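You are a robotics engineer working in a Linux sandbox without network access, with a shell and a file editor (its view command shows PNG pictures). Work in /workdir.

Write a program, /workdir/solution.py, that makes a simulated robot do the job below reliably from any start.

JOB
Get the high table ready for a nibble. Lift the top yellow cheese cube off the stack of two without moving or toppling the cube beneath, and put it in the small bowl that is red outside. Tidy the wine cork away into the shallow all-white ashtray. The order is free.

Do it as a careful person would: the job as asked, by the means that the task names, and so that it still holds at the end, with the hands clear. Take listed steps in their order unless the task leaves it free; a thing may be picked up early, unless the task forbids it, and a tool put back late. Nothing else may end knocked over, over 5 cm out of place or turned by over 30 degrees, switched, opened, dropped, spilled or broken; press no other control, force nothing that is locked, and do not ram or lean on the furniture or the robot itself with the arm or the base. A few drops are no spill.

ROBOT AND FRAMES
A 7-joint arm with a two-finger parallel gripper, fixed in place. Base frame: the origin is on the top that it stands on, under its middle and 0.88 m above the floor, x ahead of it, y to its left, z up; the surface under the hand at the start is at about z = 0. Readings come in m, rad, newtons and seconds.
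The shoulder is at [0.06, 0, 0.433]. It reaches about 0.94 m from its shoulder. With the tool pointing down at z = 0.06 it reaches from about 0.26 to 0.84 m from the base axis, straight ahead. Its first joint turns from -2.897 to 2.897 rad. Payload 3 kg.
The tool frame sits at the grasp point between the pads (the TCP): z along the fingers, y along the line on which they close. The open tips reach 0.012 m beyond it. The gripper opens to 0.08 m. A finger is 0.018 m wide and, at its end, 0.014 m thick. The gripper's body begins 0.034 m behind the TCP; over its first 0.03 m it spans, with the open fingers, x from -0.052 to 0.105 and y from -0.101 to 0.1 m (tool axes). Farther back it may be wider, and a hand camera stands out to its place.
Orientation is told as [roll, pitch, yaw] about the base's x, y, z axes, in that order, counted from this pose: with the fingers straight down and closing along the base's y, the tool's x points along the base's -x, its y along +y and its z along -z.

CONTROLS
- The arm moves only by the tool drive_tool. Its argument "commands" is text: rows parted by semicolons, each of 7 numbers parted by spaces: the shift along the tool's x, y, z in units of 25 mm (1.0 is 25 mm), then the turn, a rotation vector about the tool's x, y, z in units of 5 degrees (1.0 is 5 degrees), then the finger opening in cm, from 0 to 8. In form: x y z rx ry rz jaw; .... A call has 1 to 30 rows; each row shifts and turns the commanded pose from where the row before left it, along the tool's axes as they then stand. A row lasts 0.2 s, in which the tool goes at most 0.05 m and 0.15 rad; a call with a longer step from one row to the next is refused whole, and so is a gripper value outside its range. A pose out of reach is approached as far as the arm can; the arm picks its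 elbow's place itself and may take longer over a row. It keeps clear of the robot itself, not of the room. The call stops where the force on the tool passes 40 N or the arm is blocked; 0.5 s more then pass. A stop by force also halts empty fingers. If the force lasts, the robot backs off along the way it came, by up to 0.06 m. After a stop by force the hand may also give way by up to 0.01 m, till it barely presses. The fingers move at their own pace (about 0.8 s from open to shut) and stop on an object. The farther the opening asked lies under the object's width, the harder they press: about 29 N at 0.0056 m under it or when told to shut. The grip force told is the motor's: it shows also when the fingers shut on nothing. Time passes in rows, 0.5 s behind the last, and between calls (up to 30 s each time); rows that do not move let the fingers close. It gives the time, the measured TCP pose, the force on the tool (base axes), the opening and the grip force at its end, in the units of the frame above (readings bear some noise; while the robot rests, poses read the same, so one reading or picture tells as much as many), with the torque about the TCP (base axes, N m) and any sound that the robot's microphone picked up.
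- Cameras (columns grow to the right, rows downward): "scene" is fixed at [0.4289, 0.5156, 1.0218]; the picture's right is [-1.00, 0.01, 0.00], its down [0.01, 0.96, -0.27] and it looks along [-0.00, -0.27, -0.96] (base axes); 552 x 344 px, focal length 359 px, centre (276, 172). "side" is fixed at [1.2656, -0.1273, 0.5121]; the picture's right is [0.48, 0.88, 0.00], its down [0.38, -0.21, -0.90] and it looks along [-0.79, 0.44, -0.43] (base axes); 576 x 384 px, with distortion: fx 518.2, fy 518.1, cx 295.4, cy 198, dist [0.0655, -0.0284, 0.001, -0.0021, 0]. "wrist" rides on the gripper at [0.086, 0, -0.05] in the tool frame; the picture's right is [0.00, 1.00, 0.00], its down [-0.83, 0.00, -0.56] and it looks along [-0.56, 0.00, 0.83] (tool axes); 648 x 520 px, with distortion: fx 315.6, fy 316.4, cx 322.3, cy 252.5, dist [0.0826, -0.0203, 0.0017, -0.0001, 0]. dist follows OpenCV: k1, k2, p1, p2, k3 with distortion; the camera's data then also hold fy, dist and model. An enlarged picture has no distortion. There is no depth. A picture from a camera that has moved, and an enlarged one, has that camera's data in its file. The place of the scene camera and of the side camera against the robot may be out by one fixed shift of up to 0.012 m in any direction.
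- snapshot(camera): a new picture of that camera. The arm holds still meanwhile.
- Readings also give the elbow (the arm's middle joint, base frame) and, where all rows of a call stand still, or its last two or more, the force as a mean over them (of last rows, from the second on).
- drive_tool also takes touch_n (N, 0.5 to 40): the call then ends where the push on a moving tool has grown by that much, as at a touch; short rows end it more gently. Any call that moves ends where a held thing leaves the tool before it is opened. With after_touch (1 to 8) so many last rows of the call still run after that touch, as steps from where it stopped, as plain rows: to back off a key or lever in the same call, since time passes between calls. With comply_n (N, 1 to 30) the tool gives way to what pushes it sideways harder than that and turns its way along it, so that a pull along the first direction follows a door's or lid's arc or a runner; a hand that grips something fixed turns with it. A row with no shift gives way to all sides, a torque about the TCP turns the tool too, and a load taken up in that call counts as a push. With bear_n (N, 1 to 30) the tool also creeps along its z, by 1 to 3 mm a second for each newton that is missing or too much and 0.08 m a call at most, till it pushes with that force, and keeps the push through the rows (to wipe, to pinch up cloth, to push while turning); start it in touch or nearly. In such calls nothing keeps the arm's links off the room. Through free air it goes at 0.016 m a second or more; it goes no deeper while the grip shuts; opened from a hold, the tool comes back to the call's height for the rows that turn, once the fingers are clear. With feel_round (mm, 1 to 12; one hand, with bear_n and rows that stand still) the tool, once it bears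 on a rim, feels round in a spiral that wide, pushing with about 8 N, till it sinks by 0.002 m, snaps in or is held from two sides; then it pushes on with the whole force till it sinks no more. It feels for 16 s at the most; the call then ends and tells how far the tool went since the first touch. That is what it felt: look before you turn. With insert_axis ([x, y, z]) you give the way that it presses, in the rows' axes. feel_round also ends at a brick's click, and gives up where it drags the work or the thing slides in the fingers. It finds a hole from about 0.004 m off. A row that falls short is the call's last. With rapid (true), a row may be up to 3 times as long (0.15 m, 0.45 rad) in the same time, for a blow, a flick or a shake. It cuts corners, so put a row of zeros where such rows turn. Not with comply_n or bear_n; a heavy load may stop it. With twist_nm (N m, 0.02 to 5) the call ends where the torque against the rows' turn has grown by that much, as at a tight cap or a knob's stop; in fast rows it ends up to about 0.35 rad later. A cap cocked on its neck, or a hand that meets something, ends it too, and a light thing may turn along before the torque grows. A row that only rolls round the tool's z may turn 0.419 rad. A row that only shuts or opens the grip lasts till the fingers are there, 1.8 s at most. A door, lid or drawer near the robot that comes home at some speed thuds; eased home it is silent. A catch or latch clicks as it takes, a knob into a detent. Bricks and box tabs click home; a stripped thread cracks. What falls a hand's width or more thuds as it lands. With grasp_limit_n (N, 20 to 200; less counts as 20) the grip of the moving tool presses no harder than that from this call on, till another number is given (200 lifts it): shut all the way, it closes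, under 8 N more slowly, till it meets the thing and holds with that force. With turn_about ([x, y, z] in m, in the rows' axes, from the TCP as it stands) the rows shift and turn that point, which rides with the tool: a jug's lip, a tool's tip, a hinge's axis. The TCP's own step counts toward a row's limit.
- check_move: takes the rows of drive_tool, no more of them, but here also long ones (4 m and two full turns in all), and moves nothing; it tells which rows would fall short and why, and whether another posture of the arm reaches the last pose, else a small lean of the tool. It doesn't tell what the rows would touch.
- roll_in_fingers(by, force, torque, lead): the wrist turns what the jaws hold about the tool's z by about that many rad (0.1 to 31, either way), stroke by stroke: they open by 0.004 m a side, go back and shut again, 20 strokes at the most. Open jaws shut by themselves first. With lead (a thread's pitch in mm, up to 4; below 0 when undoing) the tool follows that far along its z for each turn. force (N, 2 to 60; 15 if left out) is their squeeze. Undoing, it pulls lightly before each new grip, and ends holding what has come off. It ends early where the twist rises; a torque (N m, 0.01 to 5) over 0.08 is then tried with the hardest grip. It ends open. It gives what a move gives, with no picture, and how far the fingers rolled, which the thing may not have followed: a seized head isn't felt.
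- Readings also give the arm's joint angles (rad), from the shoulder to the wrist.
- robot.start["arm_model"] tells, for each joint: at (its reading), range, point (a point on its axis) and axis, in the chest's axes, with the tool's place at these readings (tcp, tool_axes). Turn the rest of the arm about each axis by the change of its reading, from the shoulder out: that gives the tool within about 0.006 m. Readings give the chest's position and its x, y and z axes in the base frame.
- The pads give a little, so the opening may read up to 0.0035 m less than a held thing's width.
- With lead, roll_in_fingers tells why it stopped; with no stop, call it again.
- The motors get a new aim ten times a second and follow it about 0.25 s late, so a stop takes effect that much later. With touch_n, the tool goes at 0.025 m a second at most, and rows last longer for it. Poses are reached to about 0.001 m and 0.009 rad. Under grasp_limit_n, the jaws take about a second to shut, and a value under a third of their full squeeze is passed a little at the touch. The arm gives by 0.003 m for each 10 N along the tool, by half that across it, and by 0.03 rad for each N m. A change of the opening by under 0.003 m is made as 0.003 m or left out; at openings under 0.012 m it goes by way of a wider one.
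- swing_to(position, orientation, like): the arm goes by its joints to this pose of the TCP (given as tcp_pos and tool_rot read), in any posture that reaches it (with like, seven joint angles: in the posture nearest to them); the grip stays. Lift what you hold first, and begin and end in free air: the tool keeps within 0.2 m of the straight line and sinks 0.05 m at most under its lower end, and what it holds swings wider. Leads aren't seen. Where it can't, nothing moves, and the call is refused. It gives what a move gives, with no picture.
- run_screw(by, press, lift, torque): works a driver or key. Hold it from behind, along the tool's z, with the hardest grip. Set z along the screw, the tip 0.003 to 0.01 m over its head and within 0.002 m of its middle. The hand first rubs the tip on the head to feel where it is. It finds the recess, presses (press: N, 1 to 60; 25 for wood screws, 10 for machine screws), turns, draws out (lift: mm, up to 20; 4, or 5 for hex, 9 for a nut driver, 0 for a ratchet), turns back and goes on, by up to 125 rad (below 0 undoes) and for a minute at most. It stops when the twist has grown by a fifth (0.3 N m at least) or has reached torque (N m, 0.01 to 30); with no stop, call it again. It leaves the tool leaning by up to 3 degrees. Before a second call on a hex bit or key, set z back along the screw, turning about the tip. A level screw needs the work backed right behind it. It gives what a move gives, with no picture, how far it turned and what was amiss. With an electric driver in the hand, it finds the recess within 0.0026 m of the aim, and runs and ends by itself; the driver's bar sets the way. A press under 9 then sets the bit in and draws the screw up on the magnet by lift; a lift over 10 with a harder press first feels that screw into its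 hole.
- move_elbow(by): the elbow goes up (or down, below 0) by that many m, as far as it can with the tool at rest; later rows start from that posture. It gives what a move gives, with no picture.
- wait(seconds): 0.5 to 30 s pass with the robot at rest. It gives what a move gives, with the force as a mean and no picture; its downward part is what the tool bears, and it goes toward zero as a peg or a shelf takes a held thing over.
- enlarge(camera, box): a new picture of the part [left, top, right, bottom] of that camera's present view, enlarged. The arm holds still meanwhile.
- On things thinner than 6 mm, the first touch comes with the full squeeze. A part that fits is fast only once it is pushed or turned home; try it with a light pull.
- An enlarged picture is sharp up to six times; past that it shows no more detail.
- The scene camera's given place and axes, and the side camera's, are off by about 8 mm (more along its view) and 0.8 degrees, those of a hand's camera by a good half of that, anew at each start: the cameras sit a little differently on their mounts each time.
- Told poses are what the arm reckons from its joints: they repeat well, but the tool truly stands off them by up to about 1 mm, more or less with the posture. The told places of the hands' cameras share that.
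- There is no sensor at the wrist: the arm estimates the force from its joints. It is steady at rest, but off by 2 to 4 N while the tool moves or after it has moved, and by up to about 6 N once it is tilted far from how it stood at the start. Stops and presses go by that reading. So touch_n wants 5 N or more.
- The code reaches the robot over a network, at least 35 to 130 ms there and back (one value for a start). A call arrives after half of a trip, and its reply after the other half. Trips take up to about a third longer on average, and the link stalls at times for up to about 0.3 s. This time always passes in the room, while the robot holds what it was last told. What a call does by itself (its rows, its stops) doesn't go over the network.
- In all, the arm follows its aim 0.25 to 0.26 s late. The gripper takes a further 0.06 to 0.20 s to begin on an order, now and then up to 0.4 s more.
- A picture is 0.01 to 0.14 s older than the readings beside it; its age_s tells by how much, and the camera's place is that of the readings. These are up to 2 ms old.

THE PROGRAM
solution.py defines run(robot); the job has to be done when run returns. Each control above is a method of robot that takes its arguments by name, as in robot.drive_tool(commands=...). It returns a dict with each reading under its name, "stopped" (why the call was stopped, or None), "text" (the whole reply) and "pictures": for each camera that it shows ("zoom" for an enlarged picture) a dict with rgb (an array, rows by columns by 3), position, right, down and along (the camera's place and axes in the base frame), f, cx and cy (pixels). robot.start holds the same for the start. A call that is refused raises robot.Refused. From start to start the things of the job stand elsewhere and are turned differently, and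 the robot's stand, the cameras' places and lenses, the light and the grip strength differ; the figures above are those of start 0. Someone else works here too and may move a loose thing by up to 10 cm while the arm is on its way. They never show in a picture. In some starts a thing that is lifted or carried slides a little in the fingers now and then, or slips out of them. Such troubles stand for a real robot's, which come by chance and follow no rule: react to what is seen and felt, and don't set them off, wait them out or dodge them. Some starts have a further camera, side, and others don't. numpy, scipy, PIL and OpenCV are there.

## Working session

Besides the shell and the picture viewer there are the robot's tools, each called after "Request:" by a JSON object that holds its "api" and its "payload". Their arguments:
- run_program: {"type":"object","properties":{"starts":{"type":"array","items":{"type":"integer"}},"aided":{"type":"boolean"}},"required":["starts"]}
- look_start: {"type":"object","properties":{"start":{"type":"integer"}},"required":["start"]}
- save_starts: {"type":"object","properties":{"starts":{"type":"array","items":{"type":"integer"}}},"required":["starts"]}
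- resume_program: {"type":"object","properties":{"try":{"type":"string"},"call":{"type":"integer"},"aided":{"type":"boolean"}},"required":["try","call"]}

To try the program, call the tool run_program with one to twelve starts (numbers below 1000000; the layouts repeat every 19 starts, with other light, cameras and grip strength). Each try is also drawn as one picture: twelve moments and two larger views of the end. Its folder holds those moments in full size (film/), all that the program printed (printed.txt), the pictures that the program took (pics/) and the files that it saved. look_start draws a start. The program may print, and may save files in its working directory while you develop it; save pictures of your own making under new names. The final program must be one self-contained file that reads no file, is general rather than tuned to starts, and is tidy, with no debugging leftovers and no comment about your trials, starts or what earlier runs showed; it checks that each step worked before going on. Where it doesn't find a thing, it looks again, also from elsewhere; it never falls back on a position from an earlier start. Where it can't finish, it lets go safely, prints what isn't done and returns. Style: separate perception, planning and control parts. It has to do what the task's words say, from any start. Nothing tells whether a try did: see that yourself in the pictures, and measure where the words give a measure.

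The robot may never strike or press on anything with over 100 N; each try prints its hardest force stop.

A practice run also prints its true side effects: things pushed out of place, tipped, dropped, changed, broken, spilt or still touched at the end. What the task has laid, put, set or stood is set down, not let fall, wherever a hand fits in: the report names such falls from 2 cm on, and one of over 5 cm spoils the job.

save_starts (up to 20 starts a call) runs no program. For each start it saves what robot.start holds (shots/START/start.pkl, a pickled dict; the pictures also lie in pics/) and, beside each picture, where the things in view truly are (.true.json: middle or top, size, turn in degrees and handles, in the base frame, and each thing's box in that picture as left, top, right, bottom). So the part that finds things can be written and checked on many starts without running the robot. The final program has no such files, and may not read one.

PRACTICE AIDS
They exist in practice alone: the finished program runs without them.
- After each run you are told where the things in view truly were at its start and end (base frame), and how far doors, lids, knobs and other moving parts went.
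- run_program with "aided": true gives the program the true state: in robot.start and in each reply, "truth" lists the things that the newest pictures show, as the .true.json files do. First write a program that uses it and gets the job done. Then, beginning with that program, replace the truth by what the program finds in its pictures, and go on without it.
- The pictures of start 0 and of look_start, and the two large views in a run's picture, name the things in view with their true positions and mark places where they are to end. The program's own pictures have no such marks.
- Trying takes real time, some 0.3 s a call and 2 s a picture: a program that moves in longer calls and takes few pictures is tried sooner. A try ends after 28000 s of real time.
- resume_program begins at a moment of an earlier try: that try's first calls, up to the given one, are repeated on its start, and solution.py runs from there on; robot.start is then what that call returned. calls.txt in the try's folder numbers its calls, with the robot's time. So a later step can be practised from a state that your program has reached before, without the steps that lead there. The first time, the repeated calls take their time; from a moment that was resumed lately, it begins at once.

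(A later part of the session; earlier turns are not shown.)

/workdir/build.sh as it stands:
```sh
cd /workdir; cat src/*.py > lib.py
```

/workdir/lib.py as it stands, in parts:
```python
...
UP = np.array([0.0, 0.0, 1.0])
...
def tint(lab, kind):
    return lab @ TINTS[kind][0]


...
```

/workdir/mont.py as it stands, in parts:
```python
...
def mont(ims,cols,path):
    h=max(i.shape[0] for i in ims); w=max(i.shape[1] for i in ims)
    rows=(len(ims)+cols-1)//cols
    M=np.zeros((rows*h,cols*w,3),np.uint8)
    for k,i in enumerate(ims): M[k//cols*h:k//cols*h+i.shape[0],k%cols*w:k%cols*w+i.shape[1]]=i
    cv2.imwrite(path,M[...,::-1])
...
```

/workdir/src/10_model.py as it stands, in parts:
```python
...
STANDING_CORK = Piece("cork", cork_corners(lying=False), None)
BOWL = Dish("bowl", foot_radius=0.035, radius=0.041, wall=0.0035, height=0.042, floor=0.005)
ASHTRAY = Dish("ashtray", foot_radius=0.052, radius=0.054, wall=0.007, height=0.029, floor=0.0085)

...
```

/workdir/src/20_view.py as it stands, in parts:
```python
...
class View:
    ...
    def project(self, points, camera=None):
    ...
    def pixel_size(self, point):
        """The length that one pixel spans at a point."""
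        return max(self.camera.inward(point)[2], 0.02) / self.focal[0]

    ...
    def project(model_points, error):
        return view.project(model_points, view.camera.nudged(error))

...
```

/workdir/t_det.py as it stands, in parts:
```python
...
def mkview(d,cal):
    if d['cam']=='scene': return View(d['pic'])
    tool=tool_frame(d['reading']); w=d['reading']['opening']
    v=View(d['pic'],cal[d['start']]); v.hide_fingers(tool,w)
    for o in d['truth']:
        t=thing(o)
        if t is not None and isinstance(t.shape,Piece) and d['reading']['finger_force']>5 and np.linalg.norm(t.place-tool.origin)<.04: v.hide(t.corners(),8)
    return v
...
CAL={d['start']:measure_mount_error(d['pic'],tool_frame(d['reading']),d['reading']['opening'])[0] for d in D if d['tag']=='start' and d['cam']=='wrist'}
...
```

```bash
cd /workdir && cat src/20_view.py
```

```text
# ======================================================================================
# Perception
# ======================================================================================

class View:
    """A picture with its camera, its colours in Lab, and a mask of what the hand leaves free."""

    def __init__(self, picture, mount_error=np.zeros(6)):
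        axes = np.column_stack([picture["right"], picture["down"], picture["along"]])
        self.camera = Frame(np.array(picture["position"], float), axes).nudged(mount_error)
        self.focal = np.array([picture["f"], picture.get("fy", picture["f"])])
        self.centre = np.array([picture["cx"], picture["cy"]])
        self.lens = np.array(picture.get("dist", np.zeros(5)), float)
        rgb = cv2.GaussianBlur(np.asarray(picture["rgb"], np.float32) / 255, (0, 0), 0.7)
        self.lab = cv2.cvtColor(rgb, cv2.COLOR_RGB2Lab)
        self.free = np.ones(self.lab.shape[:2], np.uint8)

    def project(self, points, camera=None):
        local = (camera or self.camera).inward(points)
        x, y = np.moveaxis(local[..., :2] / np.maximum(local[..., 2:], 1e-3), -1, 0)
        k1, k2, p1, p2, k3 = self.lens
        r2 = np.minimum(x * x + y * y, 2.2)
        gain = 1 + r2 * (k1 + r2 * (k2 + r2 * k3))
        xy = np.clip(x * y, -1.1, 1.1)
        bent = np.stack([x * gain + 2 * p1 * xy + p2 * (r2 + 2 * np.minimum(x * x, r2)),
                         y * gain + 2 * p2 * xy + p1 * (r2 + 2 * np.minimum(y * y, r2))], axis=-1)
        return np.clip(bent * self.focal + self.centre, -5000, 5000)

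    def pixel_size(self, point):
        """The length that one pixel spans at a point."""
        return max(self.camera.inward(point)[2], 0.02) / self.focal[0]

    def shift_to_height(self, point, z):
        """The point at height z on the same line of sight."""
        eye = self.camera.origin
        return eye + (point - eye) * (z - eye[2]) / (point[2] - eye[2])

    def silhouette(self, points, grow=0):
        mask = np.zeros_like(self.free)
        hull = cv2.convexHull(np.round(self.project(points) * 16).astype(np.int32))
        cv2.fillConvexPoly(mask, hull, 1, shift=4)
        if grow:
            cv2.polylines(mask, [hull], True, int(grow > 0), thickness=2 * abs(grow), shift=4)
        return mask

    def hide(self, points, grow):
        self.free[self.silhouette(points, grow) > 0] = 0

    def hide_fingers(self, tool, opening):
        for side, k in product((-1, 1), range(len(FINGER) - 1)):
            part = np.concatenate([finger_section(z, opening, side) for z in FINGER[k:k + 2, 0]])
            self.hide(tool.outward(part), grow=5)


def sample(image, pixels, outside=None):
    """Bilinear samples of an image at a two-dimensional array of pixel positions."""
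    mode = cv2.BORDER_REPLICATE if outside is None else cv2.BORDER_CONSTANT
    return cv2.remap(image, pixels.astype(np.float32), None, cv2.INTER_LINEAR,
                     borderMode=mode, borderValue=outside or 0)


def nearest_edges(feature, pixels, normals, reach):
    """Offset and height of the best step along each normal.

    In a feature of one channel only falling steps count; in one of several, any change does.
    """
    offsets = np.arange(-reach - 2.0, reach + 2.01, 0.5)
    profiles = sample(feature, pixels[:, None] + normals[:, None] * offsets[:, None])
    steps = profiles[:, :-6] - profiles[:, 6:]
    steps = np.linalg.norm(steps, axis=2) if steps.ndim == 3 else steps
    offsets = offsets[3:-3]
    best = 1 + np.argmax((steps * (1 - 0.3 * (offsets / reach) ** 2))[:, 1:-1], axis=1)
    before, peak, after = (steps[np.arange(len(best)), best + k] for k in (-1, 0, 1))
    shift = np.clip(0.5 * (after - before) / np.maximum(2 * peak - before - after, 1e-6), -1, 1)
    return offsets[best] + 0.5 * shift, peak


def align(feature, contour, project, start, spread, reaches, contrast):
    """Fit parameters so that a model's contour lies on the edges of a feature image.

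    contour(parameters) gives model points and their outward normals in the picture, and
    project(points, parameters) their pixels. Returns the parameters and the share of the
    contour that found an edge of about the given contrast.
    """
    parameters, support = np.array(start, float), 0.0
    for reach in reaches:
        points, normals = contour(parameters)
        if len(points) < 8:
            return parameters, 0.0
        pixels = project(points, parameters)
        offsets, steps = nearest_edges(feature, pixels, normals, reach)
        slopes = np.column_stack([((project(points, parameters + delta) - pixels) * normals).sum(axis=1)
                                  for delta in np.diag(spread) / 100]) * 100
        trust = np.clip(steps / contrast, 0, 1) ** 2
        change = np.zeros(len(parameters))
        for scale in reach * np.array([1.0, 0.5, 0.3, 0.3]):
            weighted = slopes.T * trust / (1 + ((offsets - slopes @ change) / scale) ** 2) ** 2
            change = np.linalg.solve(weighted @ slopes + np.eye(len(change)),
                                     weighted @ offsets - (parameters - start) / spread)
        parameters += change * spread
        support = float(np.mean(trust * (np.abs(offsets - slopes @ change) < 0.7 * reach)))
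    return parameters, support


def normals_of(view, points, tangents, inside, camera=None):
    """Unit normals in the picture of a contour, pointing away from a point inside it."""
    pixels = view.project(points, camera)
    along = view.project(points + 0.01 * tangents, camera) - pixels
    normals = along[:, ::-1] * [1, -1] / np.maximum(np.linalg.norm(along, axis=1, keepdims=True), 1e-9)
    return normals * np.sign((normals * (pixels - view.project(inside, camera))).sum(axis=1, keepdims=True))


# ---- The wrist camera's true mounting, from where the dark finger pads show in its picture

# Edges of the pad on the +y finger of a shut hand, each from one end to the other (tool frame).
PAD_EDGES = np.array([[[0.009, 0.01024, 0.0075], [0.009, 0.01028, -0.004]],
                      [[0.007, 0.00912, -0.0054], [-0.007, 0.00912, -0.0054]],
                      [[0.009, 0.002, 0.01005], [0.009, 0.008, 0.01005]],
                      [[-0.0085, 0.002, -0.0054], [-0.0085, 0.007, -0.0054]]])
PAD_MIDDLE = np.array([0.005, 0.005, 0.0])
MOUNT_SPREAD = np.array([0.004] * 3 + [0.005] * 3)


def measure_mount_error(picture, tool, opening):
    """The shift and turn of the wrist camera from its told place, and how well the pads matched."""
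    view = View(picture)
    share = np.linspace(0, 1, 12)[:, None]
    edge_points = np.concatenate([a + share * (b - a) for a, b in PAD_EDGES])
    edge_tangents = np.repeat(PAD_EDGES[:, 1] - PAD_EDGES[:, 0], len(share), axis=0)

    def on_both_fingers(local):
        local = np.broadcast_to(local, edge_points.shape) + [0, opening / 2, 0]
        return tool.outward(np.r_[local, local * [1, -1, 1]])

    points = on_both_fingers(edge_points)
    tangents = on_both_fingers(edge_points + edge_tangents) - points
    normals = normals_of(view, points, tangents, on_both_fingers(PAD_MIDDLE))
    darkness = -view.lab[..., 0]

    def project(model_points, error):
        return view.project(model_points, view.camera.nudged(error))

    shifts = box_corners(*[np.arange(-0.012, 0.0121, step) for step in (0.0008, 0.0008, 0.002)])
    pixels = view.project(points - (shifts @ view.camera.axes.T)[:, None])
    steps = sample(darkness, pixels - 3 * normals) - sample(darkness, pixels + 3 * normals)
    start = np.r_[shifts[np.argmax(np.clip(steps, -8, 25).sum(axis=1))], 0, 0, 0]
    return align(darkness, lambda _: (points, normals), project, start, MOUNT_SPREAD, (5, 3, 2, 2), 8.0)
```

```bash
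cd /workdir && cat src/30_detect.py
```

```text
# ---- Fitting a shape to a picture

# Per kind: the mix of L, a and b that sets it off from the table, and that mix's usual contrast.
TINTS = {"cheese": (np.float32([0.0, -1.5, 1.0]), 22.0),
         "cork": (np.float32([-0.25, 1.5, 1.0]), 14.0),
         "bowl": (np.float32([0.0, 1.0, 0.0]), 20.0)}
WHITE_ON_TABLE = (np.float32([1.0, 2.0, 2.0]), 6.0)


def tint(lab, kind):
    return lab @ TINTS[kind][0]


def edge_feature(view, kind):
    if kind in TINTS:
        return tint(view.lab, kind), TINTS[kind][1]
    return view.lab * WHITE_ON_TABLE[0], WHITE_ON_TABLE[1]


def contour_of(view, thing, count=72):
    """Visible points of a thing's outline (own frame), their normals in the picture, and their share."""
    corners = thing.shape.corners
    pixels = view.project(thing.to_base(corners)).astype(np.float32)
    loop = cv2.convexHull(pixels, returnPoints=False)[:, 0]
    loop = np.r_[loop, loop[0]]
    way = np.r_[0, np.cumsum(np.linalg.norm(np.diff(pixels[loop], axis=0), axis=1) + 1e-6)]
    stops = (np.arange(count) + 0.5) / count * way[-1]
    side = np.searchsorted(way, stops) - 1
    tangents = corners[loop[side + 1]] - corners[loop[side]]
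    points = corners[loop[side]] + tangents * ((stops - way[side]) / np.diff(way)[side])[:, None]
    middle = thing.place + UP * thing.shape.height / 2
    normals = normals_of(view, thing.to_base(points), tangents @ about_z(thing.yaw).T, middle[None])
    if isinstance(thing.shape, Dish):
        mouth = circle(thing.shape.radius - thing.shape.wall, thing.shape.height - 0.0005, count)
        inward = -normals_of(view, thing.to_base(mouth), np.cross(UP, mouth) @ about_z(thing.yaw).T,
                             (thing.place + UP * thing.shape.height)[None])
        points, normals = np.r_[points, mouth], np.r_[normals, inward]
    shown = sample(view.free, view.project(thing.to_base(points))[None], outside=0)[0] > 0
    return points[shown], normals[shown], float(shown.mean())


def rough_pose(view, guess, feature, contrast, scope):
    """The pose of a piece near a guess whose outline best parts its tint from the surroundings."""
    symmetry = guess.shape.symmetry
    yaws = np.arange(0, symmetry, np.pi / 12) if symmetry else [0.0]
    shifts = box_corners(*[np.linspace(-scope, scope, 13)] * 2, [0.0])
    depth = max(1.5, 0.002 / view.pixel_size(guess.place))
    best, best_score = guess, -np.inf
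    for yaw in yaws:
        turned = replace(guess, yaw=yaw)
        points, normals, _ = contour_of(view, turned, 48)
        if len(points) < 8:
            continue
        pixels = view.project(turned.to_base(points) + shifts[:, None])
        steps = sample(feature, pixels - depth * normals) - sample(feature, pixels + depth * normals)
        scores = np.clip(steps / contrast, -1, 1).mean(axis=1)
        if scores.max() > best_score:
            best, best_score = replace(turned, place=guess.place + shifts[scores.argmax()]), scores.max()
    return best


def colour_match(view, thing):
    """From 0 to 1: how far the colours in and around a thing's silhouette are those of its kind."""
    size = view.pixel_size(thing.place)
    corners, kind, free = thing.corners(), thing.shape.kind, view.free > 0
    near, far = (view.silhouette(corners, int(np.ceil(margin / size))) > 0 for margin in (0.003, 0.018))
    inner, outer = view.lab[(view.silhouette(corners) > 0) & free], view.lab[far & ~near & free]
    if min(len(inner), len(outer)) < 15:
        return 0.0
    ground = np.median(outer, axis=0)
    inner, outer = inner - ground, outer - ground
    red = np.percentile(tint(inner, "bowl"), 92) / TINTS["bowl"][1]
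    if kind == "bowl":
        return float(np.clip(2.5 * red - 0.3, 0, 1))
    if kind == "ashtray":
        pale = np.mean((inner[:, 0] > -0.35 * ground[0]) & (inner[:, 2] < 2))
        return float(np.clip(1.5 * pale, 0, 1) * np.clip(2 - 6 * red, 0, 1))
    filled, spilt = (np.clip(tint(part, kind) / (0.6 * TINTS[kind][1]), 0, 1).mean() for part in (inner, outer))
    match = np.clip(1.3 * (filled - spilt), 0, 1)
    if kind == "cork":
        match *= np.clip(2.5 - 2 * red, 0, 1) * np.clip(1 + np.median(inner[:, 1]) / 2, 0, 1)
    return float(match)


def fit(view, guess, scope=0.012):
    """The thing of the guessed shape and height that best matches the picture near the guess."""
    feature, contrast = edge_feature(view, guess.shape.kind)
    if isinstance(guess.shape, Piece):
        guess = rough_pose(view, guess, feature, contrast, scope)

    def posed(parameters):
        return replace(guess, place=np.r_[parameters[:2], guess.place[2]], yaw=parameters[2])

    size = view.pixel_size(guess.place)
    reaches = [max(2, round(length / size)) for length in (0.004, 0.0025, 0.0015, 0.001)]
    spread = np.array([0.01, 0.01, 0.3 if guess.shape.symmetry else 1e-6])
    parameters, support = align(feature, lambda p: contour_of(view, posed(p))[:2],
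                                lambda points, p: view.project(posed(p).to_base(points)),
                                np.r_[guess.place[:2], guess.yaw], spread, reaches, 0.4 * contrast)
    thing = posed(parameters)
    shown = min(1.0, contour_of(view, thing)[2] / 0.55)
    distance = np.linalg.norm(thing.place - view.camera.origin)
    return replace(thing, quality=support * shown * colour_match(view, thing), doubt=0.02 * distance ** 2)


# ---- Searching a whole picture

class Overhead:
    """A picture redrawn as seen from straight above, on the level of the ashtray's rim."""

    CELL = 0.002
    LEVEL = ASHTRAY.height

    def __init__(self, view):
        self.view = view
        coarse = box_corners(*[np.arange(-1.1, 1.1, 0.02)] * 2, [self.LEVEL])
        shown = coarse[self.shows(coarse[None])[0]]
        low, high = (shown.min(axis=0), shown.max(axis=0)) if len(shown) else (np.zeros(3), np.zeros(3))
        xs, ys = np.meshgrid(*(np.arange(a - 0.06, b + 0.06, self.CELL) for a, b in zip(low[:2], high[:2])))
        self.points = np.dstack([xs, ys, np.full_like(xs, self.LEVEL)])
        self.valid = self.shows(self.points)
        self.lab = sample(view.lab, view.project(self.points))
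        self.relative = (self.lab - self.ground()) * self.valid[..., None]

    def shows(self, points):
        radius = np.hypot(points[..., 0], points[..., 1])
        sight = self.view.camera.origin - points
        steep = sight[..., 2] > 0.3 * np.linalg.norm(sight, axis=-1)
        in_picture = sample(self.view.free, self.view.project(points), outside=0) > 0
        return in_picture & steep & (radius > 0.15) & (radius < 1.08)

    def ground(self):
        """The table's own colour at each cell: the median over a wide patch."""
        patchy, valid = self.lab[::4, ::4].copy(), self.valid[::4, ::4]
        patchy[~valid] = np.median(patchy[valid], axis=0) if valid.any() else 0
        gain, bias = np.float32([2.5, 3, 3]), np.float32([0, 128, 128])
        smooth = cv2.medianBlur(np.clip(patchy * gain + bias + 0.5, 0, 255).astype(np.uint8), 21)
        return cv2.resize((smooth - bias) / gain, self.lab.shape[1::-1])

    def peaks(self, response, least, count=5):
        tops = (response == cv2.dilate(response, np.ones((15, 15)))) & (response > least)
        return self.points[tops][np.argsort(-response[tops])[:count]]

    def blobs(self, kind):
        """Middles of small patches with the tint of a kind."""
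        level = np.clip(tint(self.relative, kind) / TINTS[kind][1], 0, 1)
        level[tint(self.relative, "bowl") > 0.8 * TINTS["bowl"][1]] = 0
        fine, wide = (cv2.GaussianBlur(level, (0, 0), sigma / self.CELL) for sigma in (0.007, 0.022))
        return self.peaks(fine - 1.3 * wide, 0.15, count=7)

    def rings(self, dish):
        """Middles of circular edges of the size of a dish's rim."""
        lab = cv2.GaussianBlur(self.lab * WHITE_ON_TABLE[0], (0, 0), 0.6)
        gx, gy = (cv2.Sobel(lab, cv2.CV_32F, dx, 1 - dx) / 8 for dx in (1, 0))
        weight = cv2.erode(self.valid.astype(np.float32), np.ones((3, 3))) / ((gx ** 2 + gy ** 2).sum(axis=2) + 1.5)
        eye = self.view.camera.origin[2]
        scale = (eye - self.LEVEL) / max(eye - dish.height, 0.02) / self.CELL
        span = int(dish.radius * scale) + 4
        dy, dx = np.mgrid[-span:span + 1, -span:span + 1].astype(np.float32)
        band = sum(np.exp(-(np.hypot(dx, dy) - radius * scale) ** 2)
                   for radius in (dish.radius, dish.radius - dish.wall))
        band, twice = band / band.sum(), 2 * np.arctan2(dy, dx)
        response = sum(cv2.filter2D(part.sum(axis=2) * weight, -1, kernel, borderType=cv2.BORDER_CONSTANT)
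                       for part, kernel in ((gx ** 2 - gy ** 2, band * np.cos(twice)),
                                            (2 * gx * gy, band * np.sin(twice))))
        return self.peaks(response, 0.15, count=3)

    def search(self, shape, levels=(0.0,)):
        """Things of a shape that stand at one of the given levels, the best match first."""
        is_dish = isinstance(shape, Dish)
        marked = shape.height if is_dish else 0.6 * shape.height
        found = []
        for spot in self.rings(shape) if is_dish else self.blobs(shape.kind):
            places = [self.view.shift_to_height(spot, level + marked) - UP * marked for level in levels]
            found += [fit(self.view, Thing(shape, place)) for place in places]
        return sorted(found, key=lambda thing: -thing.quality)
```

```bash
cd /workdir && cat data.py t_det.py t_glob.py; cat ov.py mont.py
```

```text
import pickle,glob,json,re,numpy as np
def shots():
    for f in sorted(glob.glob('shots/*/start.pkl'),key=lambda f:int(f.split('/')[1])):
        s=int(f.split('/')[1]); d=pickle.load(open(f,'rb'))
        allt=json.load(open(f'shots/{s}/pics/000_scene.true.json'))['things']
        for cam in ('scene','wrist'):
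            t=json.load(open(f'shots/{s}/pics/000_{cam}.true.json'))['things']
            yield dict(start=s,tag='start',cam=cam,pic=d['pictures'][cam],reading=d,truth=t,all=allt)
def logs(pat='runs/007*'):
    for f in sorted(glob.glob(pat+'/log.pkl')):
        s=int(re.search(r'start(\d+)',f).group(1))
        for tag,r,last in pickle.load(open(f,'rb')):
            cam=list(r['pictures'])[0]
            yield dict(start=s,tag=tag,cam=cam,pic=r['pictures'][cam],reading=last,truth=r.get('truth',[]),all=r.get('truth',[]))
import numpy as np,data,cv2,pickle,time,sys
from lib import *
from t_col import thing
from multiprocessing import Pool
cv2.setNumThreads(1)
np.set_printoptions(precision=2,suppress=True,linewidth=170)
def mkview(d,cal):
    if d['cam']=='scene': return View(d['pic'])
    tool=tool_frame(d['reading']); w=d['reading']['opening']
    v=View(d['pic'],cal[d['start']]); v.hide_fingers(tool,w)
    for o in d['truth']:
        t=thing(o)
        if t is not None and isinstance(t.shape,Piece) and d['reading']['finger_force']>5 and np.linalg.norm(t.place-tool.origin)<.04: v.hide(t.corners(),8)
    return v
def work(i):
    d=D[i]; t0=time.time(); v=mkview(d,CAL); o=Overhead(v); out=[]
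    T=[t for t in map(thing,d['all']) if t is not None]
    for sh in (BOWL,ASHTRAY,STACK,LYING_CORK):
        if sh is STACK and not d['tag'].startswith(('start','top_look','top_hover','top_pre')): continue
        if sh is LYING_CORK and d['tag'] in('cork_lift','ashtray_look2','ashtray_hover','ashtray_in','ashtray_after','end'): continue
        tr=[t for t in T if t.shape.kind==sh.kind]; F=o.search(sh); tol=.045 if d['cam']=='scene' else .02
        good=[f for f in F if tr and f.apart(tr[0])<tol]; bad=[f for f in F if f not in good]
        vis=any(t is not None and t.shape.kind==sh.kind for t in map(thing,d['truth']))
        out.append(dict(i=i,start=d['start'],tag=d['tag'],cam=d['cam'],kind=sh.kind,vis=vis,q=good[0].quality if good else 0,
           err=(good[0].place-tr[0].place)[:2] if good else None,dyaw=wrap(good[0].yaw-tr[0].yaw,sh.symmetry) if good and sh.symmetry else 0,
           bad=bad[0].quality if bad else 0,badp=bad[0].place if bad else None,t=time.time()-t0,axes=tool_frame(d['reading']).axes))
    return out
D=list(data.shots())+list(data.logs())
CAL={d['start']:measure_mount_error(d['pic'],tool_frame(d['reading']),d['reading']['opening'])[0] for d in D if d['tag']=='start' and d['cam']=='wrist'}
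if __name__=='__main__':
    R=sum(Pool(2).map(work,range(len(D)),8),[]); pickle.dump(R,open('det.pkl','wb'))
    print('time',np.percentile([r['t'] for r in R],[50,100]))
    for kind in ('bowl','ashtray','cheese','cork'):
        pre={'bowl':'ramekin','cheese':'top'}.get(kind,kind)
        for name,sel in [('scene',lambda r:r['cam']=='scene'),('wstart',lambda r:r['cam']=='wrist' and r['tag']=='start')]+[(t,lambda r,t=t:r['tag'].rstrip('2')==pre+'_'+t) for t in('look','hover','pre','in','after')]+[('other',lambda r:r['cam']=='wrist' and r['tag']!='start' and not r['tag'].startswith(pre))]:
            S=[r for r in R if r['kind']==kind and sel(r)]; V=[r for r in S if r['vis']]
            if not V: continue
            E=np.array([r['axes'][:2,:2].T@r['err'] for r in V if r['q']>.3]).reshape(-1,2)*1e3
            print(f'{kind:8}{name:7}n={len(V):3} q',np.percentile([r['q'] for r in V],[0,10,50]),'bad',np.percentile([r['bad'] for r in S],[90,100]),'err',E.mean(0),E.std(0),np.abs(E).max(0) if len(E) else '','yaw %.1f'%np.degrees(max(abs(r['dyaw']) for r in V if r['q']>.3 or r['q']==max(x['q'] for x in V))))
from t_det import *
import lib
from scipy.optimize import least_squares
def shapes(q):
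    return {'bowl':Dish('bowl',q[0],q[1],q[2],q[3],.005),'ashtray':Dish('ashtray',q[4],q[5],q[6],q[7],.0085),'cheese':Piece('cheese',block_corners(q[8],.048,q[9]),np.pi/2)}
q=np.array([.035,.041,.0035,.042,.052,.054,.007,.029,.026,.0009]); q0=q.copy(); c=np.zeros(6)
L=[]
for d in D:
    for pre,kind in (('ramekin','bowl'),('ashtray','ashtray'),('top','cheese')):
        if d['tag'].startswith(pre) and d['tag']!='top_lift':
            t=[t for t in map(thing,d['truth']) if t and t.shape.kind==kind]
            if t: L.append((d,mkview(d,CAL),kind,np.r_[t[0].place[:2],0],t[0].yaw))
for it in range(3):
    S=shapes(q); A=[];B=[];K=[]
    for d,v,kind,pl,yaw in L:
        cam0=v.camera; v.camera=cam0.nudged(c)
        f=fit(v,Thing(S[kind],pl,yaw),.003)
        if f.quality>.3 and np.linalg.norm(f.place-pl)<.006:
            pts,n,_=contour_of(v,f); px=v.project(f.to_base(pts)); feat,con=edge_feature(v,kind); o,st=nearest_edges(feat,px,n,5)
            ok=st>.5*con; tgt=px+n*o[:,None]; T=Thing(S[kind],pl,f.yaw)
            base=v.project(T.to_base(pts)); sz=v.pixel_size(pl)*1e3
            J=[((v.project(T.to_base(pts),v.camera.nudged(e*1e-4))-base)*n).sum(1)/1e-4 for e in np.eye(6)]
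            mouth=(np.abs(np.hypot(pts[:,0],pts[:,1])-(S[kind].radius-S[kind].wall))<1e-6)&(pts[:,2]>.02) if kind!='cheese' else np.zeros(len(pts),bool)
            rad=pts*[1,1,0]/np.hypot(pts[:,0],pts[:,1])[:,None]; h=pts[:,2:]/S[kind].height; m=mouth[:,None]
            dirs=[0*pts]*10
            if kind=='cheese': dirs[8]=pts*[1,1,0]/q[8]
            else:
                k=0 if kind=='bowl' else 4; dirs[k]=rad*(1-h)*~m; dirs[k+1]=rad*h; dirs[k+2]=-rad*m; dirs[k+3]=UP*h
            J+=[((v.project(T.to_base(pts+1e-4*u))-base)*n).sum(1)/1e-4 for u in dirs]
            A.append((np.array(J).T*sz)[ok]); B.append((((tgt-base)*n).sum(1)*sz)[ok])
        v.camera=cam0
    A=np.concatenate(A);B=np.concatenate(B); pr=np.r_[[.004]*3,[.004]*3,[.002]*10]; cur=np.r_[c,q-q0]
    r=least_squares(lambda x:np.r_[A@(x*pr)-B,3*(x+cur/pr)],np.zeros(16),loss='soft_l1',f_scale=.7); x=r.x*pr
    c+=x[:6]; q+=x[6:]; print(len(B),'rms',np.std(A@x-B),'cam',c*1e3,'dims',q*1e3)
np.save('c.npy',c)
# carry the common camera offset over into the pad model
d=D[1]; tool=tool_frame(d['reading']); v=View(d['pic']); vm=View(d['pic'],-c); E=PAD_EDGES.copy()
for k,(a,b) in enumerate(PAD_EDGES):
    ax=[1,1,2,0][k]
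    for j in (0,1):
        dl=[]
        for sd in (1,-1):
            f=lambda p:tool.outward(((p+[0,.04,0])*[1,sd,1])[None]); n=normals_of(v,f(E[k,j]),f(b)-f(a),f(PAD_MIDDLE))
            g=((v.project(f(E[k,j]+np.eye(3)[ax]*1e-3))-v.project(f(E[k,j])))*n).sum()/1e-3
            dl.append(((vm.project(f(E[k,j]))-v.project(f(E[k,j])))*n).sum()/g)
        E[k,j,ax]+=np.mean(dl)
print((E*1e3).round(2).tolist())
import numpy as np,cv2
from lib import *
from mont import mont
def overlay(d,v,things,label='',size=330,centre=None,span=None):
    t=things[0]; c=v.project((t.place+UP*t.shape.height/2)[None] if centre is None else centre[None])[0]
    h=span or max(22,int(np.ptp(v.project(t.corners()),axis=0).max()*.65)); k=size/2/h
    M=np.array([[k,0,size/2-k*c[0]],[0,k,size/2-k*c[1]]]); im=cv2.warpAffine(d['pic']['rgb'],M,(size,size),flags=cv2.INTER_CUBIC)
    for t,col in zip(things,[(0,0,255),(0,255,0),(255,0,255)]):
        for p in v.project(t.to_base(contour_of(v,t,48)[0]))@M[:,:2].T+M[:,2]: cv2.circle(im,tuple(p.round().astype(int).tolist()),1,col,-1)
    cv2.putText(im,label,(3,14),0,.45,(255,0,255),1); return im
import pickle,sys,numpy as np,cv2
def mont(ims,cols,path):
    h=max(i.shape[0] for i in ims); w=max(i.shape[1] for i in ims)
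    rows=(len(ims)+cols-1)//cols
    M=np.zeros((rows*h,cols*w,3),np.uint8)
    for k,i in enumerate(ims): M[k//cols*h:k//cols*h+i.shape[0],k%cols*w:k%cols*w+i.shape[1]]=i
    cv2.imwrite(path,M[...,::-1])
if __name__=='__main__':
    cam=sys.argv[1]; ims=[]
    for s in sys.argv[3:]:
        d=pickle.load(open(f'shots/{s}/start.pkl','rb'))
        if cam not in d['pictures']: continue
        im=d['pictures'][cam]['rgb'].copy(); cv2.putText(im,s,(5,20),0,.7,(255,0,255),2); ims.append(im)
    mont(ims,3,sys.argv[2])
```

```bash
cd /workdir && cat t_col.py base.py solution.py; ls runs; ls runs/007*|head -30
```

```text
import numpy as np,data,cv2
from lib import *
np.set_printoptions(precision=1,suppress=True,linewidth=170)
def thing(o):
    n=o['name']; c=np.array(o.get('centre',[0,0,0])); y=np.radians(o.get('yaw',0))
    sh=CUBE if 'cheese' in n else LYING_CORK if 'cork' in n else BOWL if 'ramekin' in n else ASHTRAY if 'ashtray' in n else None
    if sh is None: return None
    return Thing(sh,c-[0,0,sh.height/2],y+(np.pi/2 if sh is LYING_CORK else 0))
if __name__=='__main__':
  R={}
  for d in list(data.shots())+list(data.logs()):
    if d['cam']!='wrist' or not d['tag'].endswith(('start','look')): continue
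    tool=tool_frame(d['reading']); w=d['reading']['opening']
    e,s=measure_mount_error(d['pic'],tool,w); v=View(d['pic'],e); v.hide_fingers(tool,w)
    for o in d['truth']:
        t=thing(o)
        if t is None or (t.shape is CUBE and t.place[2]<.02): continue
        m=v.silhouette(t.corners(),-2)>0
        if m.sum()<100 or (v.free[m]==0).any(): continue
        ring=(v.silhouette(t.corners(),40)>0)&(v.silhouette(t.corners(),20)==0)&(v.free>0)
        bg=np.median(v.lab[ring],0); x=v.lab[m]-bg
        R.setdefault(t.shape.kind,[]).append([*bg,*np.percentile(x,15,axis=0),*np.percentile(x,50,axis=0),*np.percentile(x,85,axis=0)])
  for k,r in R.items():
    print(k,len(r),' bg | p15 | p50 | p85'); print(np.percentile(r,[0,5,50,95,100],axis=0))
import numpy as np, pickle, time
from scipy.spatial.transform import Rotation as Rot
R0=np.diag([-1.,1,-1])
def rot_of(rpy): return Rot.from_euler('xyz',rpy).as_matrix()@R0
def down(yaw,tilt=0): return rot_of([0,-tilt,yaw])
class Arm:
    def __init__(s,robot): s.r=robot; s.last=robot.start; s.jaw=0.08; s.log=[]
    def pose(s): return np.array(s.last['tcp_pos']),rot_of(s.last['tool_rot'])
    def rows(s,p,R,step=0.04,turn=0.13,jaw=None):
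        p0,Ra=s.pose(); rv=Rot.from_matrix(Ra.T@R).as_rotvec()
        n=int(max(1,np.ceil(np.linalg.norm(p-p0)/step),np.ceil(np.linalg.norm(rv)/turn))); out=[]
        for i in range(n):
            Ri=Ra@Rot.from_rotvec(rv*i/n).as_matrix()
            out.append(' '.join('%.4f'%v for v in [*(Ri.T@(p-p0)/n/0.025),*(np.degrees(rv/n)/5),s.jaw*100]))
        return out
    def move(s,p,R,step=0.04,**k):
        p=np.array(p,float); rows=s.rows(p,R,step)
        for i in range(0,len(rows),30): s.last=s.r.drive_tool(commands='; '.join(rows[i:i+30]),**k)
        q,Q=s.pose(); print('move',np.round(p,4),'err mm',np.round((q-p)*1e3,1),'rot',np.round(Rot.from_matrix(R.T@Q).as_rotvec(),3),s.last['stopped'],s.last['ft_force'],s.last['opening'],s.last['clock'],list(s.last.get('pictures',{})))
        return s.last
    def grip(s,w,**k):
        s.jaw=w; s.last=s.r.drive_tool(commands='0 0 0 0 0 0 %.3f'%(w*100),**k); print('grip',w,s.last['opening'],s.last['finger_force'],s.last['clock']); return s.last
    def snap(s,cam,tag):
        r=s.r.snapshot(camera=cam); s.log.append((tag,r,s.last)); return r
    def save(s): pickle.dump(s.log,open('log.pkl','wb'))
import numpy as np, pickle, time
from scipy.spatial.transform import Rotation as Rot
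R0=np.diag([-1.,1,-1])
def rot_of(rpy): return Rot.from_euler('xyz',rpy).as_matrix()@R0
def down(yaw,tilt=0): return rot_of([0,-tilt,yaw])
class Arm:
    def __init__(s,robot): s.r=robot; s.last=robot.start; s.jaw=0.08; s.log=[]
    def pose(s): return np.array(s.last['tcp_pos']),rot_of(s.last['tool_rot'])
    def rows(s,p,R,step=0.04,turn=0.13,jaw=None):
        p0,Ra=s.pose(); rv=Rot.from_matrix(Ra.T@R).as_rotvec()
        n=int(max(1,np.ceil(np.linalg.norm(p-p0)/step),np.ceil(np.linalg.norm(rv)/turn))); out=[]
        for i in range(n):
            Ri=Ra@Rot.from_rotvec(rv*i/n).as_matrix()
            out.append(' '.join('%.4f'%v for v in [*(Ri.T@(p-p0)/n/0.025),*(np.degrees(rv/n)/5),s.jaw*100]))
        return out
    def move(s,p,R,step=0.04,**k):
        p=np.array(p,float); rows=s.rows(p,R,step)
        for i in range(0,len(rows),30): s.last=s.r.drive_tool(commands='; '.join(rows[i:i+30]),**k)
        q,Q=s.pose(); print('move',np.round(p,4),'err mm',np.round((q-p)*1e3,1),'rot',np.round(Rot.from_matrix(R.T@Q).as_rotvec(),3),s.last['stopped'],s.last['ft_force'],s.last['opening'],s.last['clock'],list(s.last.get('pictures',{})))
        return s.last
    def grip(s,w,**k):
        s.jaw=w; s.last=s.r.drive_tool(commands='0 0 0 0 0 0 %.3f'%(w*100),**k); print('grip',w,s.last['opening'],s.last['finger_force'],s.last['clock']); return s.last
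    def snap(s,cam,tag):
        r=s.r.snapshot(camera=cam); s.log.append((tag,r,s.last)); return r
    def save(s): pickle.dump(s.log,open('log.pkl','wb'))
def run(robot):
    a=Arm(robot); rng=np.random.default_rng(int(robot.start['tcp_pos'][0]*1e4)%1000)
    known={}
    def note(r):
        for t in r['truth']:
            n=t['name']
            if 'cheese' in n and t['centre'][2]<0.014 and 'top' not in known: pass
            known.setdefault('all',{})[n if 'cheese' not in n else ('top' if t is max([q for q in r['truth'] if 'cheese' in q['name']],key=lambda q:q['centre'][2]) and t['centre'][2]>0.014 else 'low')]=t
    note(robot.start)
    def g(n): return [t for k,t in known['all'].items() if n in k][0]
    def snap(tag): note(a.snap('wrist',tag))
    def xy(n): return np.array(g(n)['centre'][:2])
    def az(p): return np.arctan2(p[1],p[0]-.06)
    def lean(p): return np.radians(np.clip((np.hypot(p[0]-.06,p[1])-0.768)/0.06*25,0,27))
    def look(n,tag):
        p=xy(n)+rng.normal(0,0.01,2); r=np.hypot(p[0]-.06,p[1]); t=az(p); r=min(r-0.02,0.775)
        a.move([.06+r*np.cos(t),r*np.sin(t),0.17],down(t)); snap(tag)
    for item,dish,zg,zr,per in (('top','ramekin',0.046,0.030,np.pi/2),('cork','ashtray',0.0145,0.0235,np.pi)):
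        a.jaw=0.08
        look(dish,dish+'_look'); look(item,item+'_look'); L=lean(xy(dish))
        def yw():
            y=np.radians(g(item)['yaw']-90); t=az(xy(item)); return (y-t+per/2)%per-per/2+t
        if L>0.1: zg+=0.002; zr+=0.006 if item=='top' else 0.002
        a.jaw=0.05
        a.move([*xy(item),zg+0.06],down(yw(),L)); snap(item+'_hover')
        a.move([*xy(item),zg+0.06],down(yw(),L))
        a.move([*xy(item),zg],down(yw(),L),step=0.01); snap(item+'_pre')
        a.grip(0,grasp_limit_n=20)
        p,R=a.pose(); a.move([*p[:2],0.1],R,step=0.015); snap(item+'_lift')
        if a.last['opening']<0.01: print('LOST'); continue
        look(dish,dish+'_look2')
        a.move([*xy(dish),0.09],down(az(xy(dish)),L)); snap(dish+'_hover')
        if a.last['opening']<0.01: print('LOST'); a.snap('scene','lost'); continue
        a.move([*xy(dish),0.09],down(az(xy(dish)),L))
        a.move([*xy(dish),zr],down(az(xy(dish)),L),step=0.004,touch_n=6); snap(dish+'_in')
        a.grip(a.last['opening']+0.005)
        p,R=a.pose(); a.move([*p[:2],0.1],R,step=0.015)
        look(dish,dish+'_after')
    a.snap('scene','end')
    a.save()
002_start3
006_start9
007_start0
007_start1
007_start13
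007_start15
007_start16
007_start17
007_start18
007_start2
007_start5
007_start6
007_start8
007_start9
runs/007_start0:
calls.txt
film
film.png
log.pkl
pics
printed.txt
solution.py

runs/007_start1:
calls.txt
film
film.png
log.pkl
pics
printed.txt
solution.py

runs/007_start13:
calls.txt
film
film.png
log.pkl
pics
printed.txt
solution.py

runs/007_start15:
calls.txt
film
```

View /workdir/start0/pics/000_scene.png

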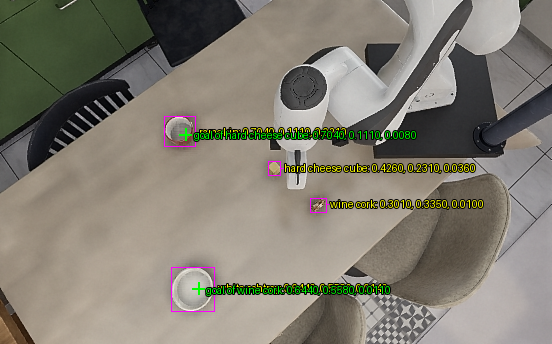

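```bash
cd /workdir && python - <<'E'
import re
p='src/20_view.py'; s=open(p).read()
a=s.index('PAD_EDGES = '); b=s.index('PAD_MIDDLE')
s=s[:a]+'''PAD_EDGES = np.array([[[0.009, 0.0085, 0.0075], [0.009, 0.0085, -0.004]],
                      [[0.007, 0.0079, -0.0054], [-0.007, 0.0079, -0.0054]],
                      [[0.009, 0.002, 0.0091], [0.009, 0.008, 0.0091]],
                      [[-0.00875, 0.002, -0.0054], [-0.00875, 0.007, -0.0054]]])
'''+s[b:]
open(p,'w').write(s)
p='src/10_model.py'; s=open(p).read()
s=s.replace('foot_radius=0.035, radius=0.041, wall=0.0035, height=0.042','foot_radius=0.035, radius=0.0415, wall=0.0038, height=0.0422')
s=s.replace('foot_radius=0.052, radius=0.054, wall=0.007, height=0.029','foot_radius=0.0512, radius=0.0545, wall=0.008, height=0.0285')
open(p,'w').write(s)
E
sh build.sh; time python t_det.py; python t_glob.py
```

```text
time [0.18 0.87]
bowl    scene  n= 92 q [0.   0.4  0.66] bad [0.   0.01] err [1.9 0.5] [11.96 10.39] [27.96 26.61] yaw 0.0
bowl    wstart n= 80 q [0.   0.   0.83] bad [0.11 0.13] err [ 2.4  -0.42] [3.5  2.48] [14.59  8.23] yaw 0.0
bowl    look   n= 23 q [0.58 0.73 0.86] bad [0.01 0.03] err [-0.32 -0.03] [1.04 0.56] [3.46 1.26] yaw 0.0
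bowl    hover  n= 11 q [0.39 0.5  0.75] bad [0.01 0.03] err [0.02 0.22] [0.91 0.54] [1.64 1.5 ] yaw 0.0
bowl    in     n= 11 q [0.   0.3  0.41] bad [0.03 0.04] err [1.02 0.1 ] [1.1  0.55] [3.24 1.35] yaw 0.0
bowl    after  n= 11 q [0.67 0.76 0.84] bad [0.02 0.02] err [-0.63 -0.29] [0.72 0.6 ] [1.36 1.37] yaw 0.0
bowl    other  n=156 q [0. 0. 0.] bad [0.05 0.15] err [1.52 0.47] [2.92 1.28] [8.1 3.1] yaw 0.0
ashtray scene  n= 92 q [0.   0.49 0.81] bad [0.61 0.67] err [2.77 1.02] [11.66 10.54] [31.31 26.9 ] yaw 0.0
ashtray wstart n= 80 q [0.   0.   0.71] bad [0.61 0.72] err [ 2.18 -1.31] [2.23 2.94] [ 8.38 17.08] yaw 0.0
ashtray look   n= 24 q [0.68 0.71 0.76] bad [0.54 0.59] err [0.19 0.13] [0.87 0.66] [1.73 1.66] yaw 0.0
ashtray hover  n= 12 q [0.59 0.59 0.69] bad [0.52 0.66] err [0.08 0.15] [0.79 0.62] [1.55 1.54] yaw 0.0
ashtray in     n= 12 q [0.   0.05 0.69] bad [0. 0.] err [ 0.42 -0.05] [0.58 0.56] [1.32 1.22] yaw 0.0
ashtray after  n= 12 q [0.62 0.66 0.77] bad [0.56 0.62] err [ 0.23 -0.05] [0.9  0.66] [1.41 1.55] yaw 0.0
ashtray other  n=152 q [0. 0. 0.] bad [0.61 0.71] err [ 0.63 -0.38] [3.23 2.91] [11.88 15.45] yaw 0.0
cheese  scene  n= 80 q [0.53 0.99 1.  ] bad [0.46 0.72] err [0.99 0.86] [11.47 10.31] [28.5  27.74] yaw 4.3
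cheese  wstart n= 80 q [0.   0.   0.99] bad [0.39 0.68] err [0.62 0.4 ] [2.75 1.91] [16.65  9.6 ] yaw 36.2
cheese  look   n= 12 q [0.46 0.97 1.  ] bad [0.   0.12] err [-0.21  0.1 ] [0.88 0.51] [1.6 1.5] yaw 1.0
cheese  hover  n= 12 q [0.72 0.78 0.97] bad [0. 0.] err [-0.6   0.11] [0.66 0.49] [1.63 1.31] yaw 0.6
cheese  pre    n= 12 q [0.   0.27 0.74] bad [0.15 0.22] err [-0.97  0.45] [0.69 0.44] [1.96 1.22] yaw 3.7
cork    scene  n= 80 q [0.   0.6  0.79] bad [0.73 0.96] err [0.73 0.1 ] [12.2  10.24] [31.49 28.44] yaw 68.4
cork    wstart n= 80 q [0.   0.   0.59] bad [0.43 0.83] err [0.88 0.2 ] [1.71 1.5 ] [5.16 3.77] yaw 19.0
cork    look   n= 12 q [0.37 0.4  0.67] bad [0.69 0.74] err [-0.01  1.  ] [1.3  1.94] [2.92 4.56] yaw 21.9
cork    hover  n= 12 q [0.33 0.45 0.51] bad [0.35 0.38] err [-0.23  0.49] [1.09 1.2 ] [1.83 3.75] yaw 16.5
cork    pre    n= 12 q [0.   0.36 0.47] bad [0.   0.27] err [-1.17  0.31] [1.11 0.92] [3.71 2.24] yaw 0.8
cork    other  n=116 q [0. 0. 0.] bad [0.4  0.76] err [-0.18 -0.06] [0.88 1.14] [1.91 2.11] yaw 11.2
16026 rms 1.544479761925294 cam [ 0.05  0.24 -0.48  2.13 -1.34  0.05] dims [33.92 41.8   3.73 42.4  51.55 54.48  7.28 29.08 25.66  0.9 ]
16010 rms 1.5251920303654016 cam [ 0.01  0.21 -0.53  1.95 -0.83  0.12] dims [32.02 41.83  3.76 42.45 51.52 54.57  7.35 29.04 25.65  0.9 ]
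15988 rms 1.4920845470250093 cam [ 0.01  0.15 -0.57  1.8  -0.8   0.11] dims [29.86 41.88  3.79 42.36 51.56 54.61  7.36 28.97 25.65  0.9 ]
[[[9.0, 8.69, 7.5], [9.0, 8.67, -4.0]], [[7.0, 8.34, -5.4], [-7.0, 8.31, -5.4]], [[9.0, 2.0, 8.91], [9.0, 8.0, 8.91]], [[-9.29, 2.0, -5.4], [-9.29, 7.0, -5.4]]]
real	1m9.783s
user	1m58.325s
sys	0m7.567s
```

```bash
cd /workdir && cat > t_feat.py <<'E'
from t_det import *
from mont import mont
ims=[]
for d in D:
    if d['tag']!=sys.argv[1]: continue
    v=mkview(d,CAL); t=[t for t in map(thing,d['truth']) if t and t.shape.kind==sys.argv[2]]
    if not t: continue
    t=t[0]; c=v.project(t.place[None]+UP*.01)[0]; h=int(.04/v.pixel_size(t.place)); size=150;k=size/2/h
    M=np.array([[k,0,size/2-k*c[0]],[0,k,size/2-k*c[1]]])
    W=lambda im:cv2.warpAffine(im,M,(size,size),flags=cv2.INTER_LINEAR)
    rgb=cv2.GaussianBlur(d['pic']['rgb'].astype(np.float32),(0,0),.7)+6
    def G(f,s):
        f=W(f); f=f-np.median(f); return np.repeat(np.clip(90+f*s,0,255).astype(np.uint8)[...,None],3,2)
    ims+= [W(d['pic']['rgb']),G(tint(v.lab,sys.argv[2]),7),G(np.log(rgb[...,0]/rgb[...,2]),400),G(v.lab[...,2],10)]
mont(ims,8,'viz/f.png')
E
python t_feat.py cork_look cork
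```

```text
(no output)
```

View /workdir/viz/f.png

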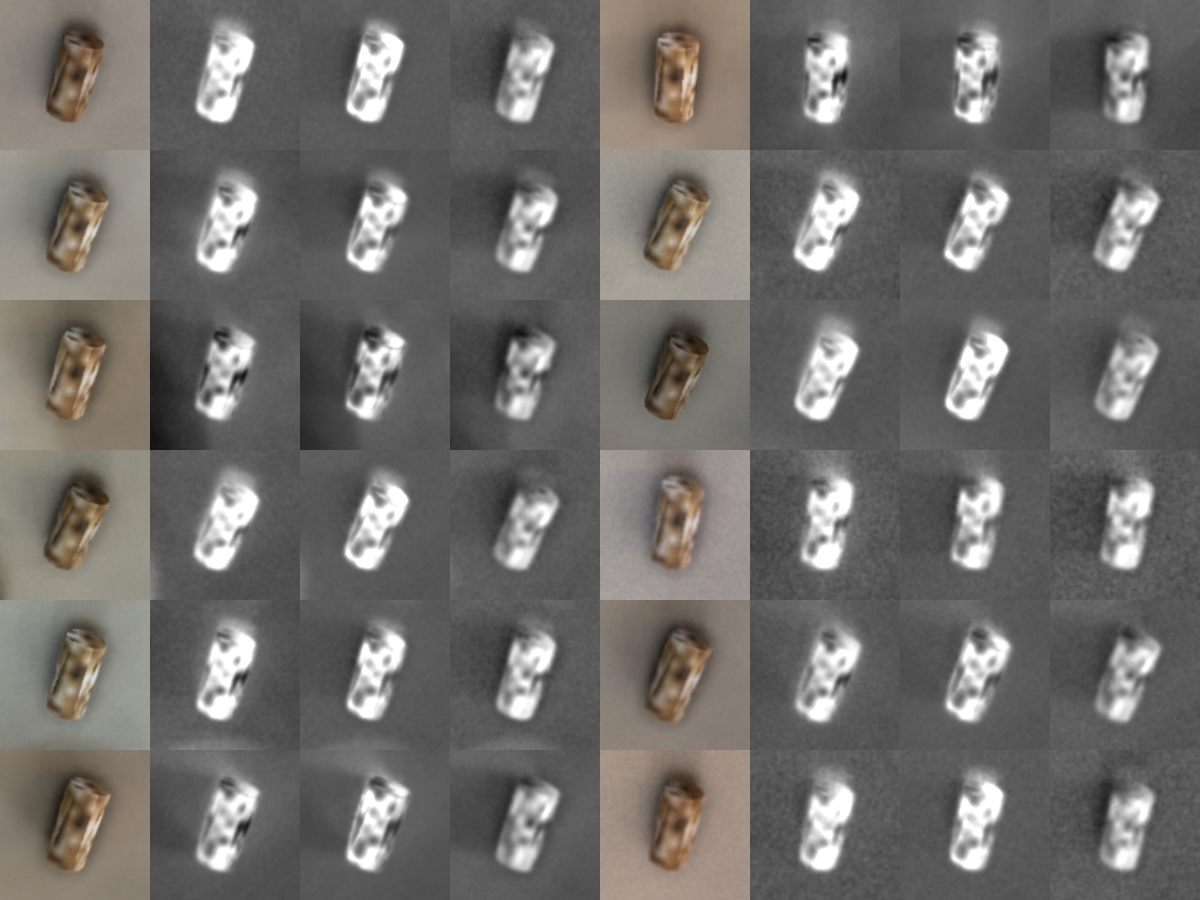

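```bash
cd /workdir && python t_feat.py top_hover cheese && cp viz/f.png viz/f1.png && python - <<'E'
from t_det import *
from mont import mont
ims=[]
for tag,kind in (('ramekin_after','bowl'),('ashtray_after','ashtray')):
  for d in D:
    if d['tag']!=tag: continue
    v=mkview(d,CAL); t=[t for t in map(thing,d['truth']) if t and t.shape.kind==kind][0]
    c=v.project(t.place[None]+UP*.02)[0]; h=int(.065/v.pixel_size(t.place)); size=200;k=size/2/h
    M=np.array([[k,0,size/2-k*c[0]],[0,k,size/2-k*c[1]]])
    ims.append(cv2.warpAffine(d['pic']['rgb'],M,(size,size),flags=cv2.INTER_LINEAR))
mont(ims,6,'viz/f.png')
E
```

```text
(no output)
```

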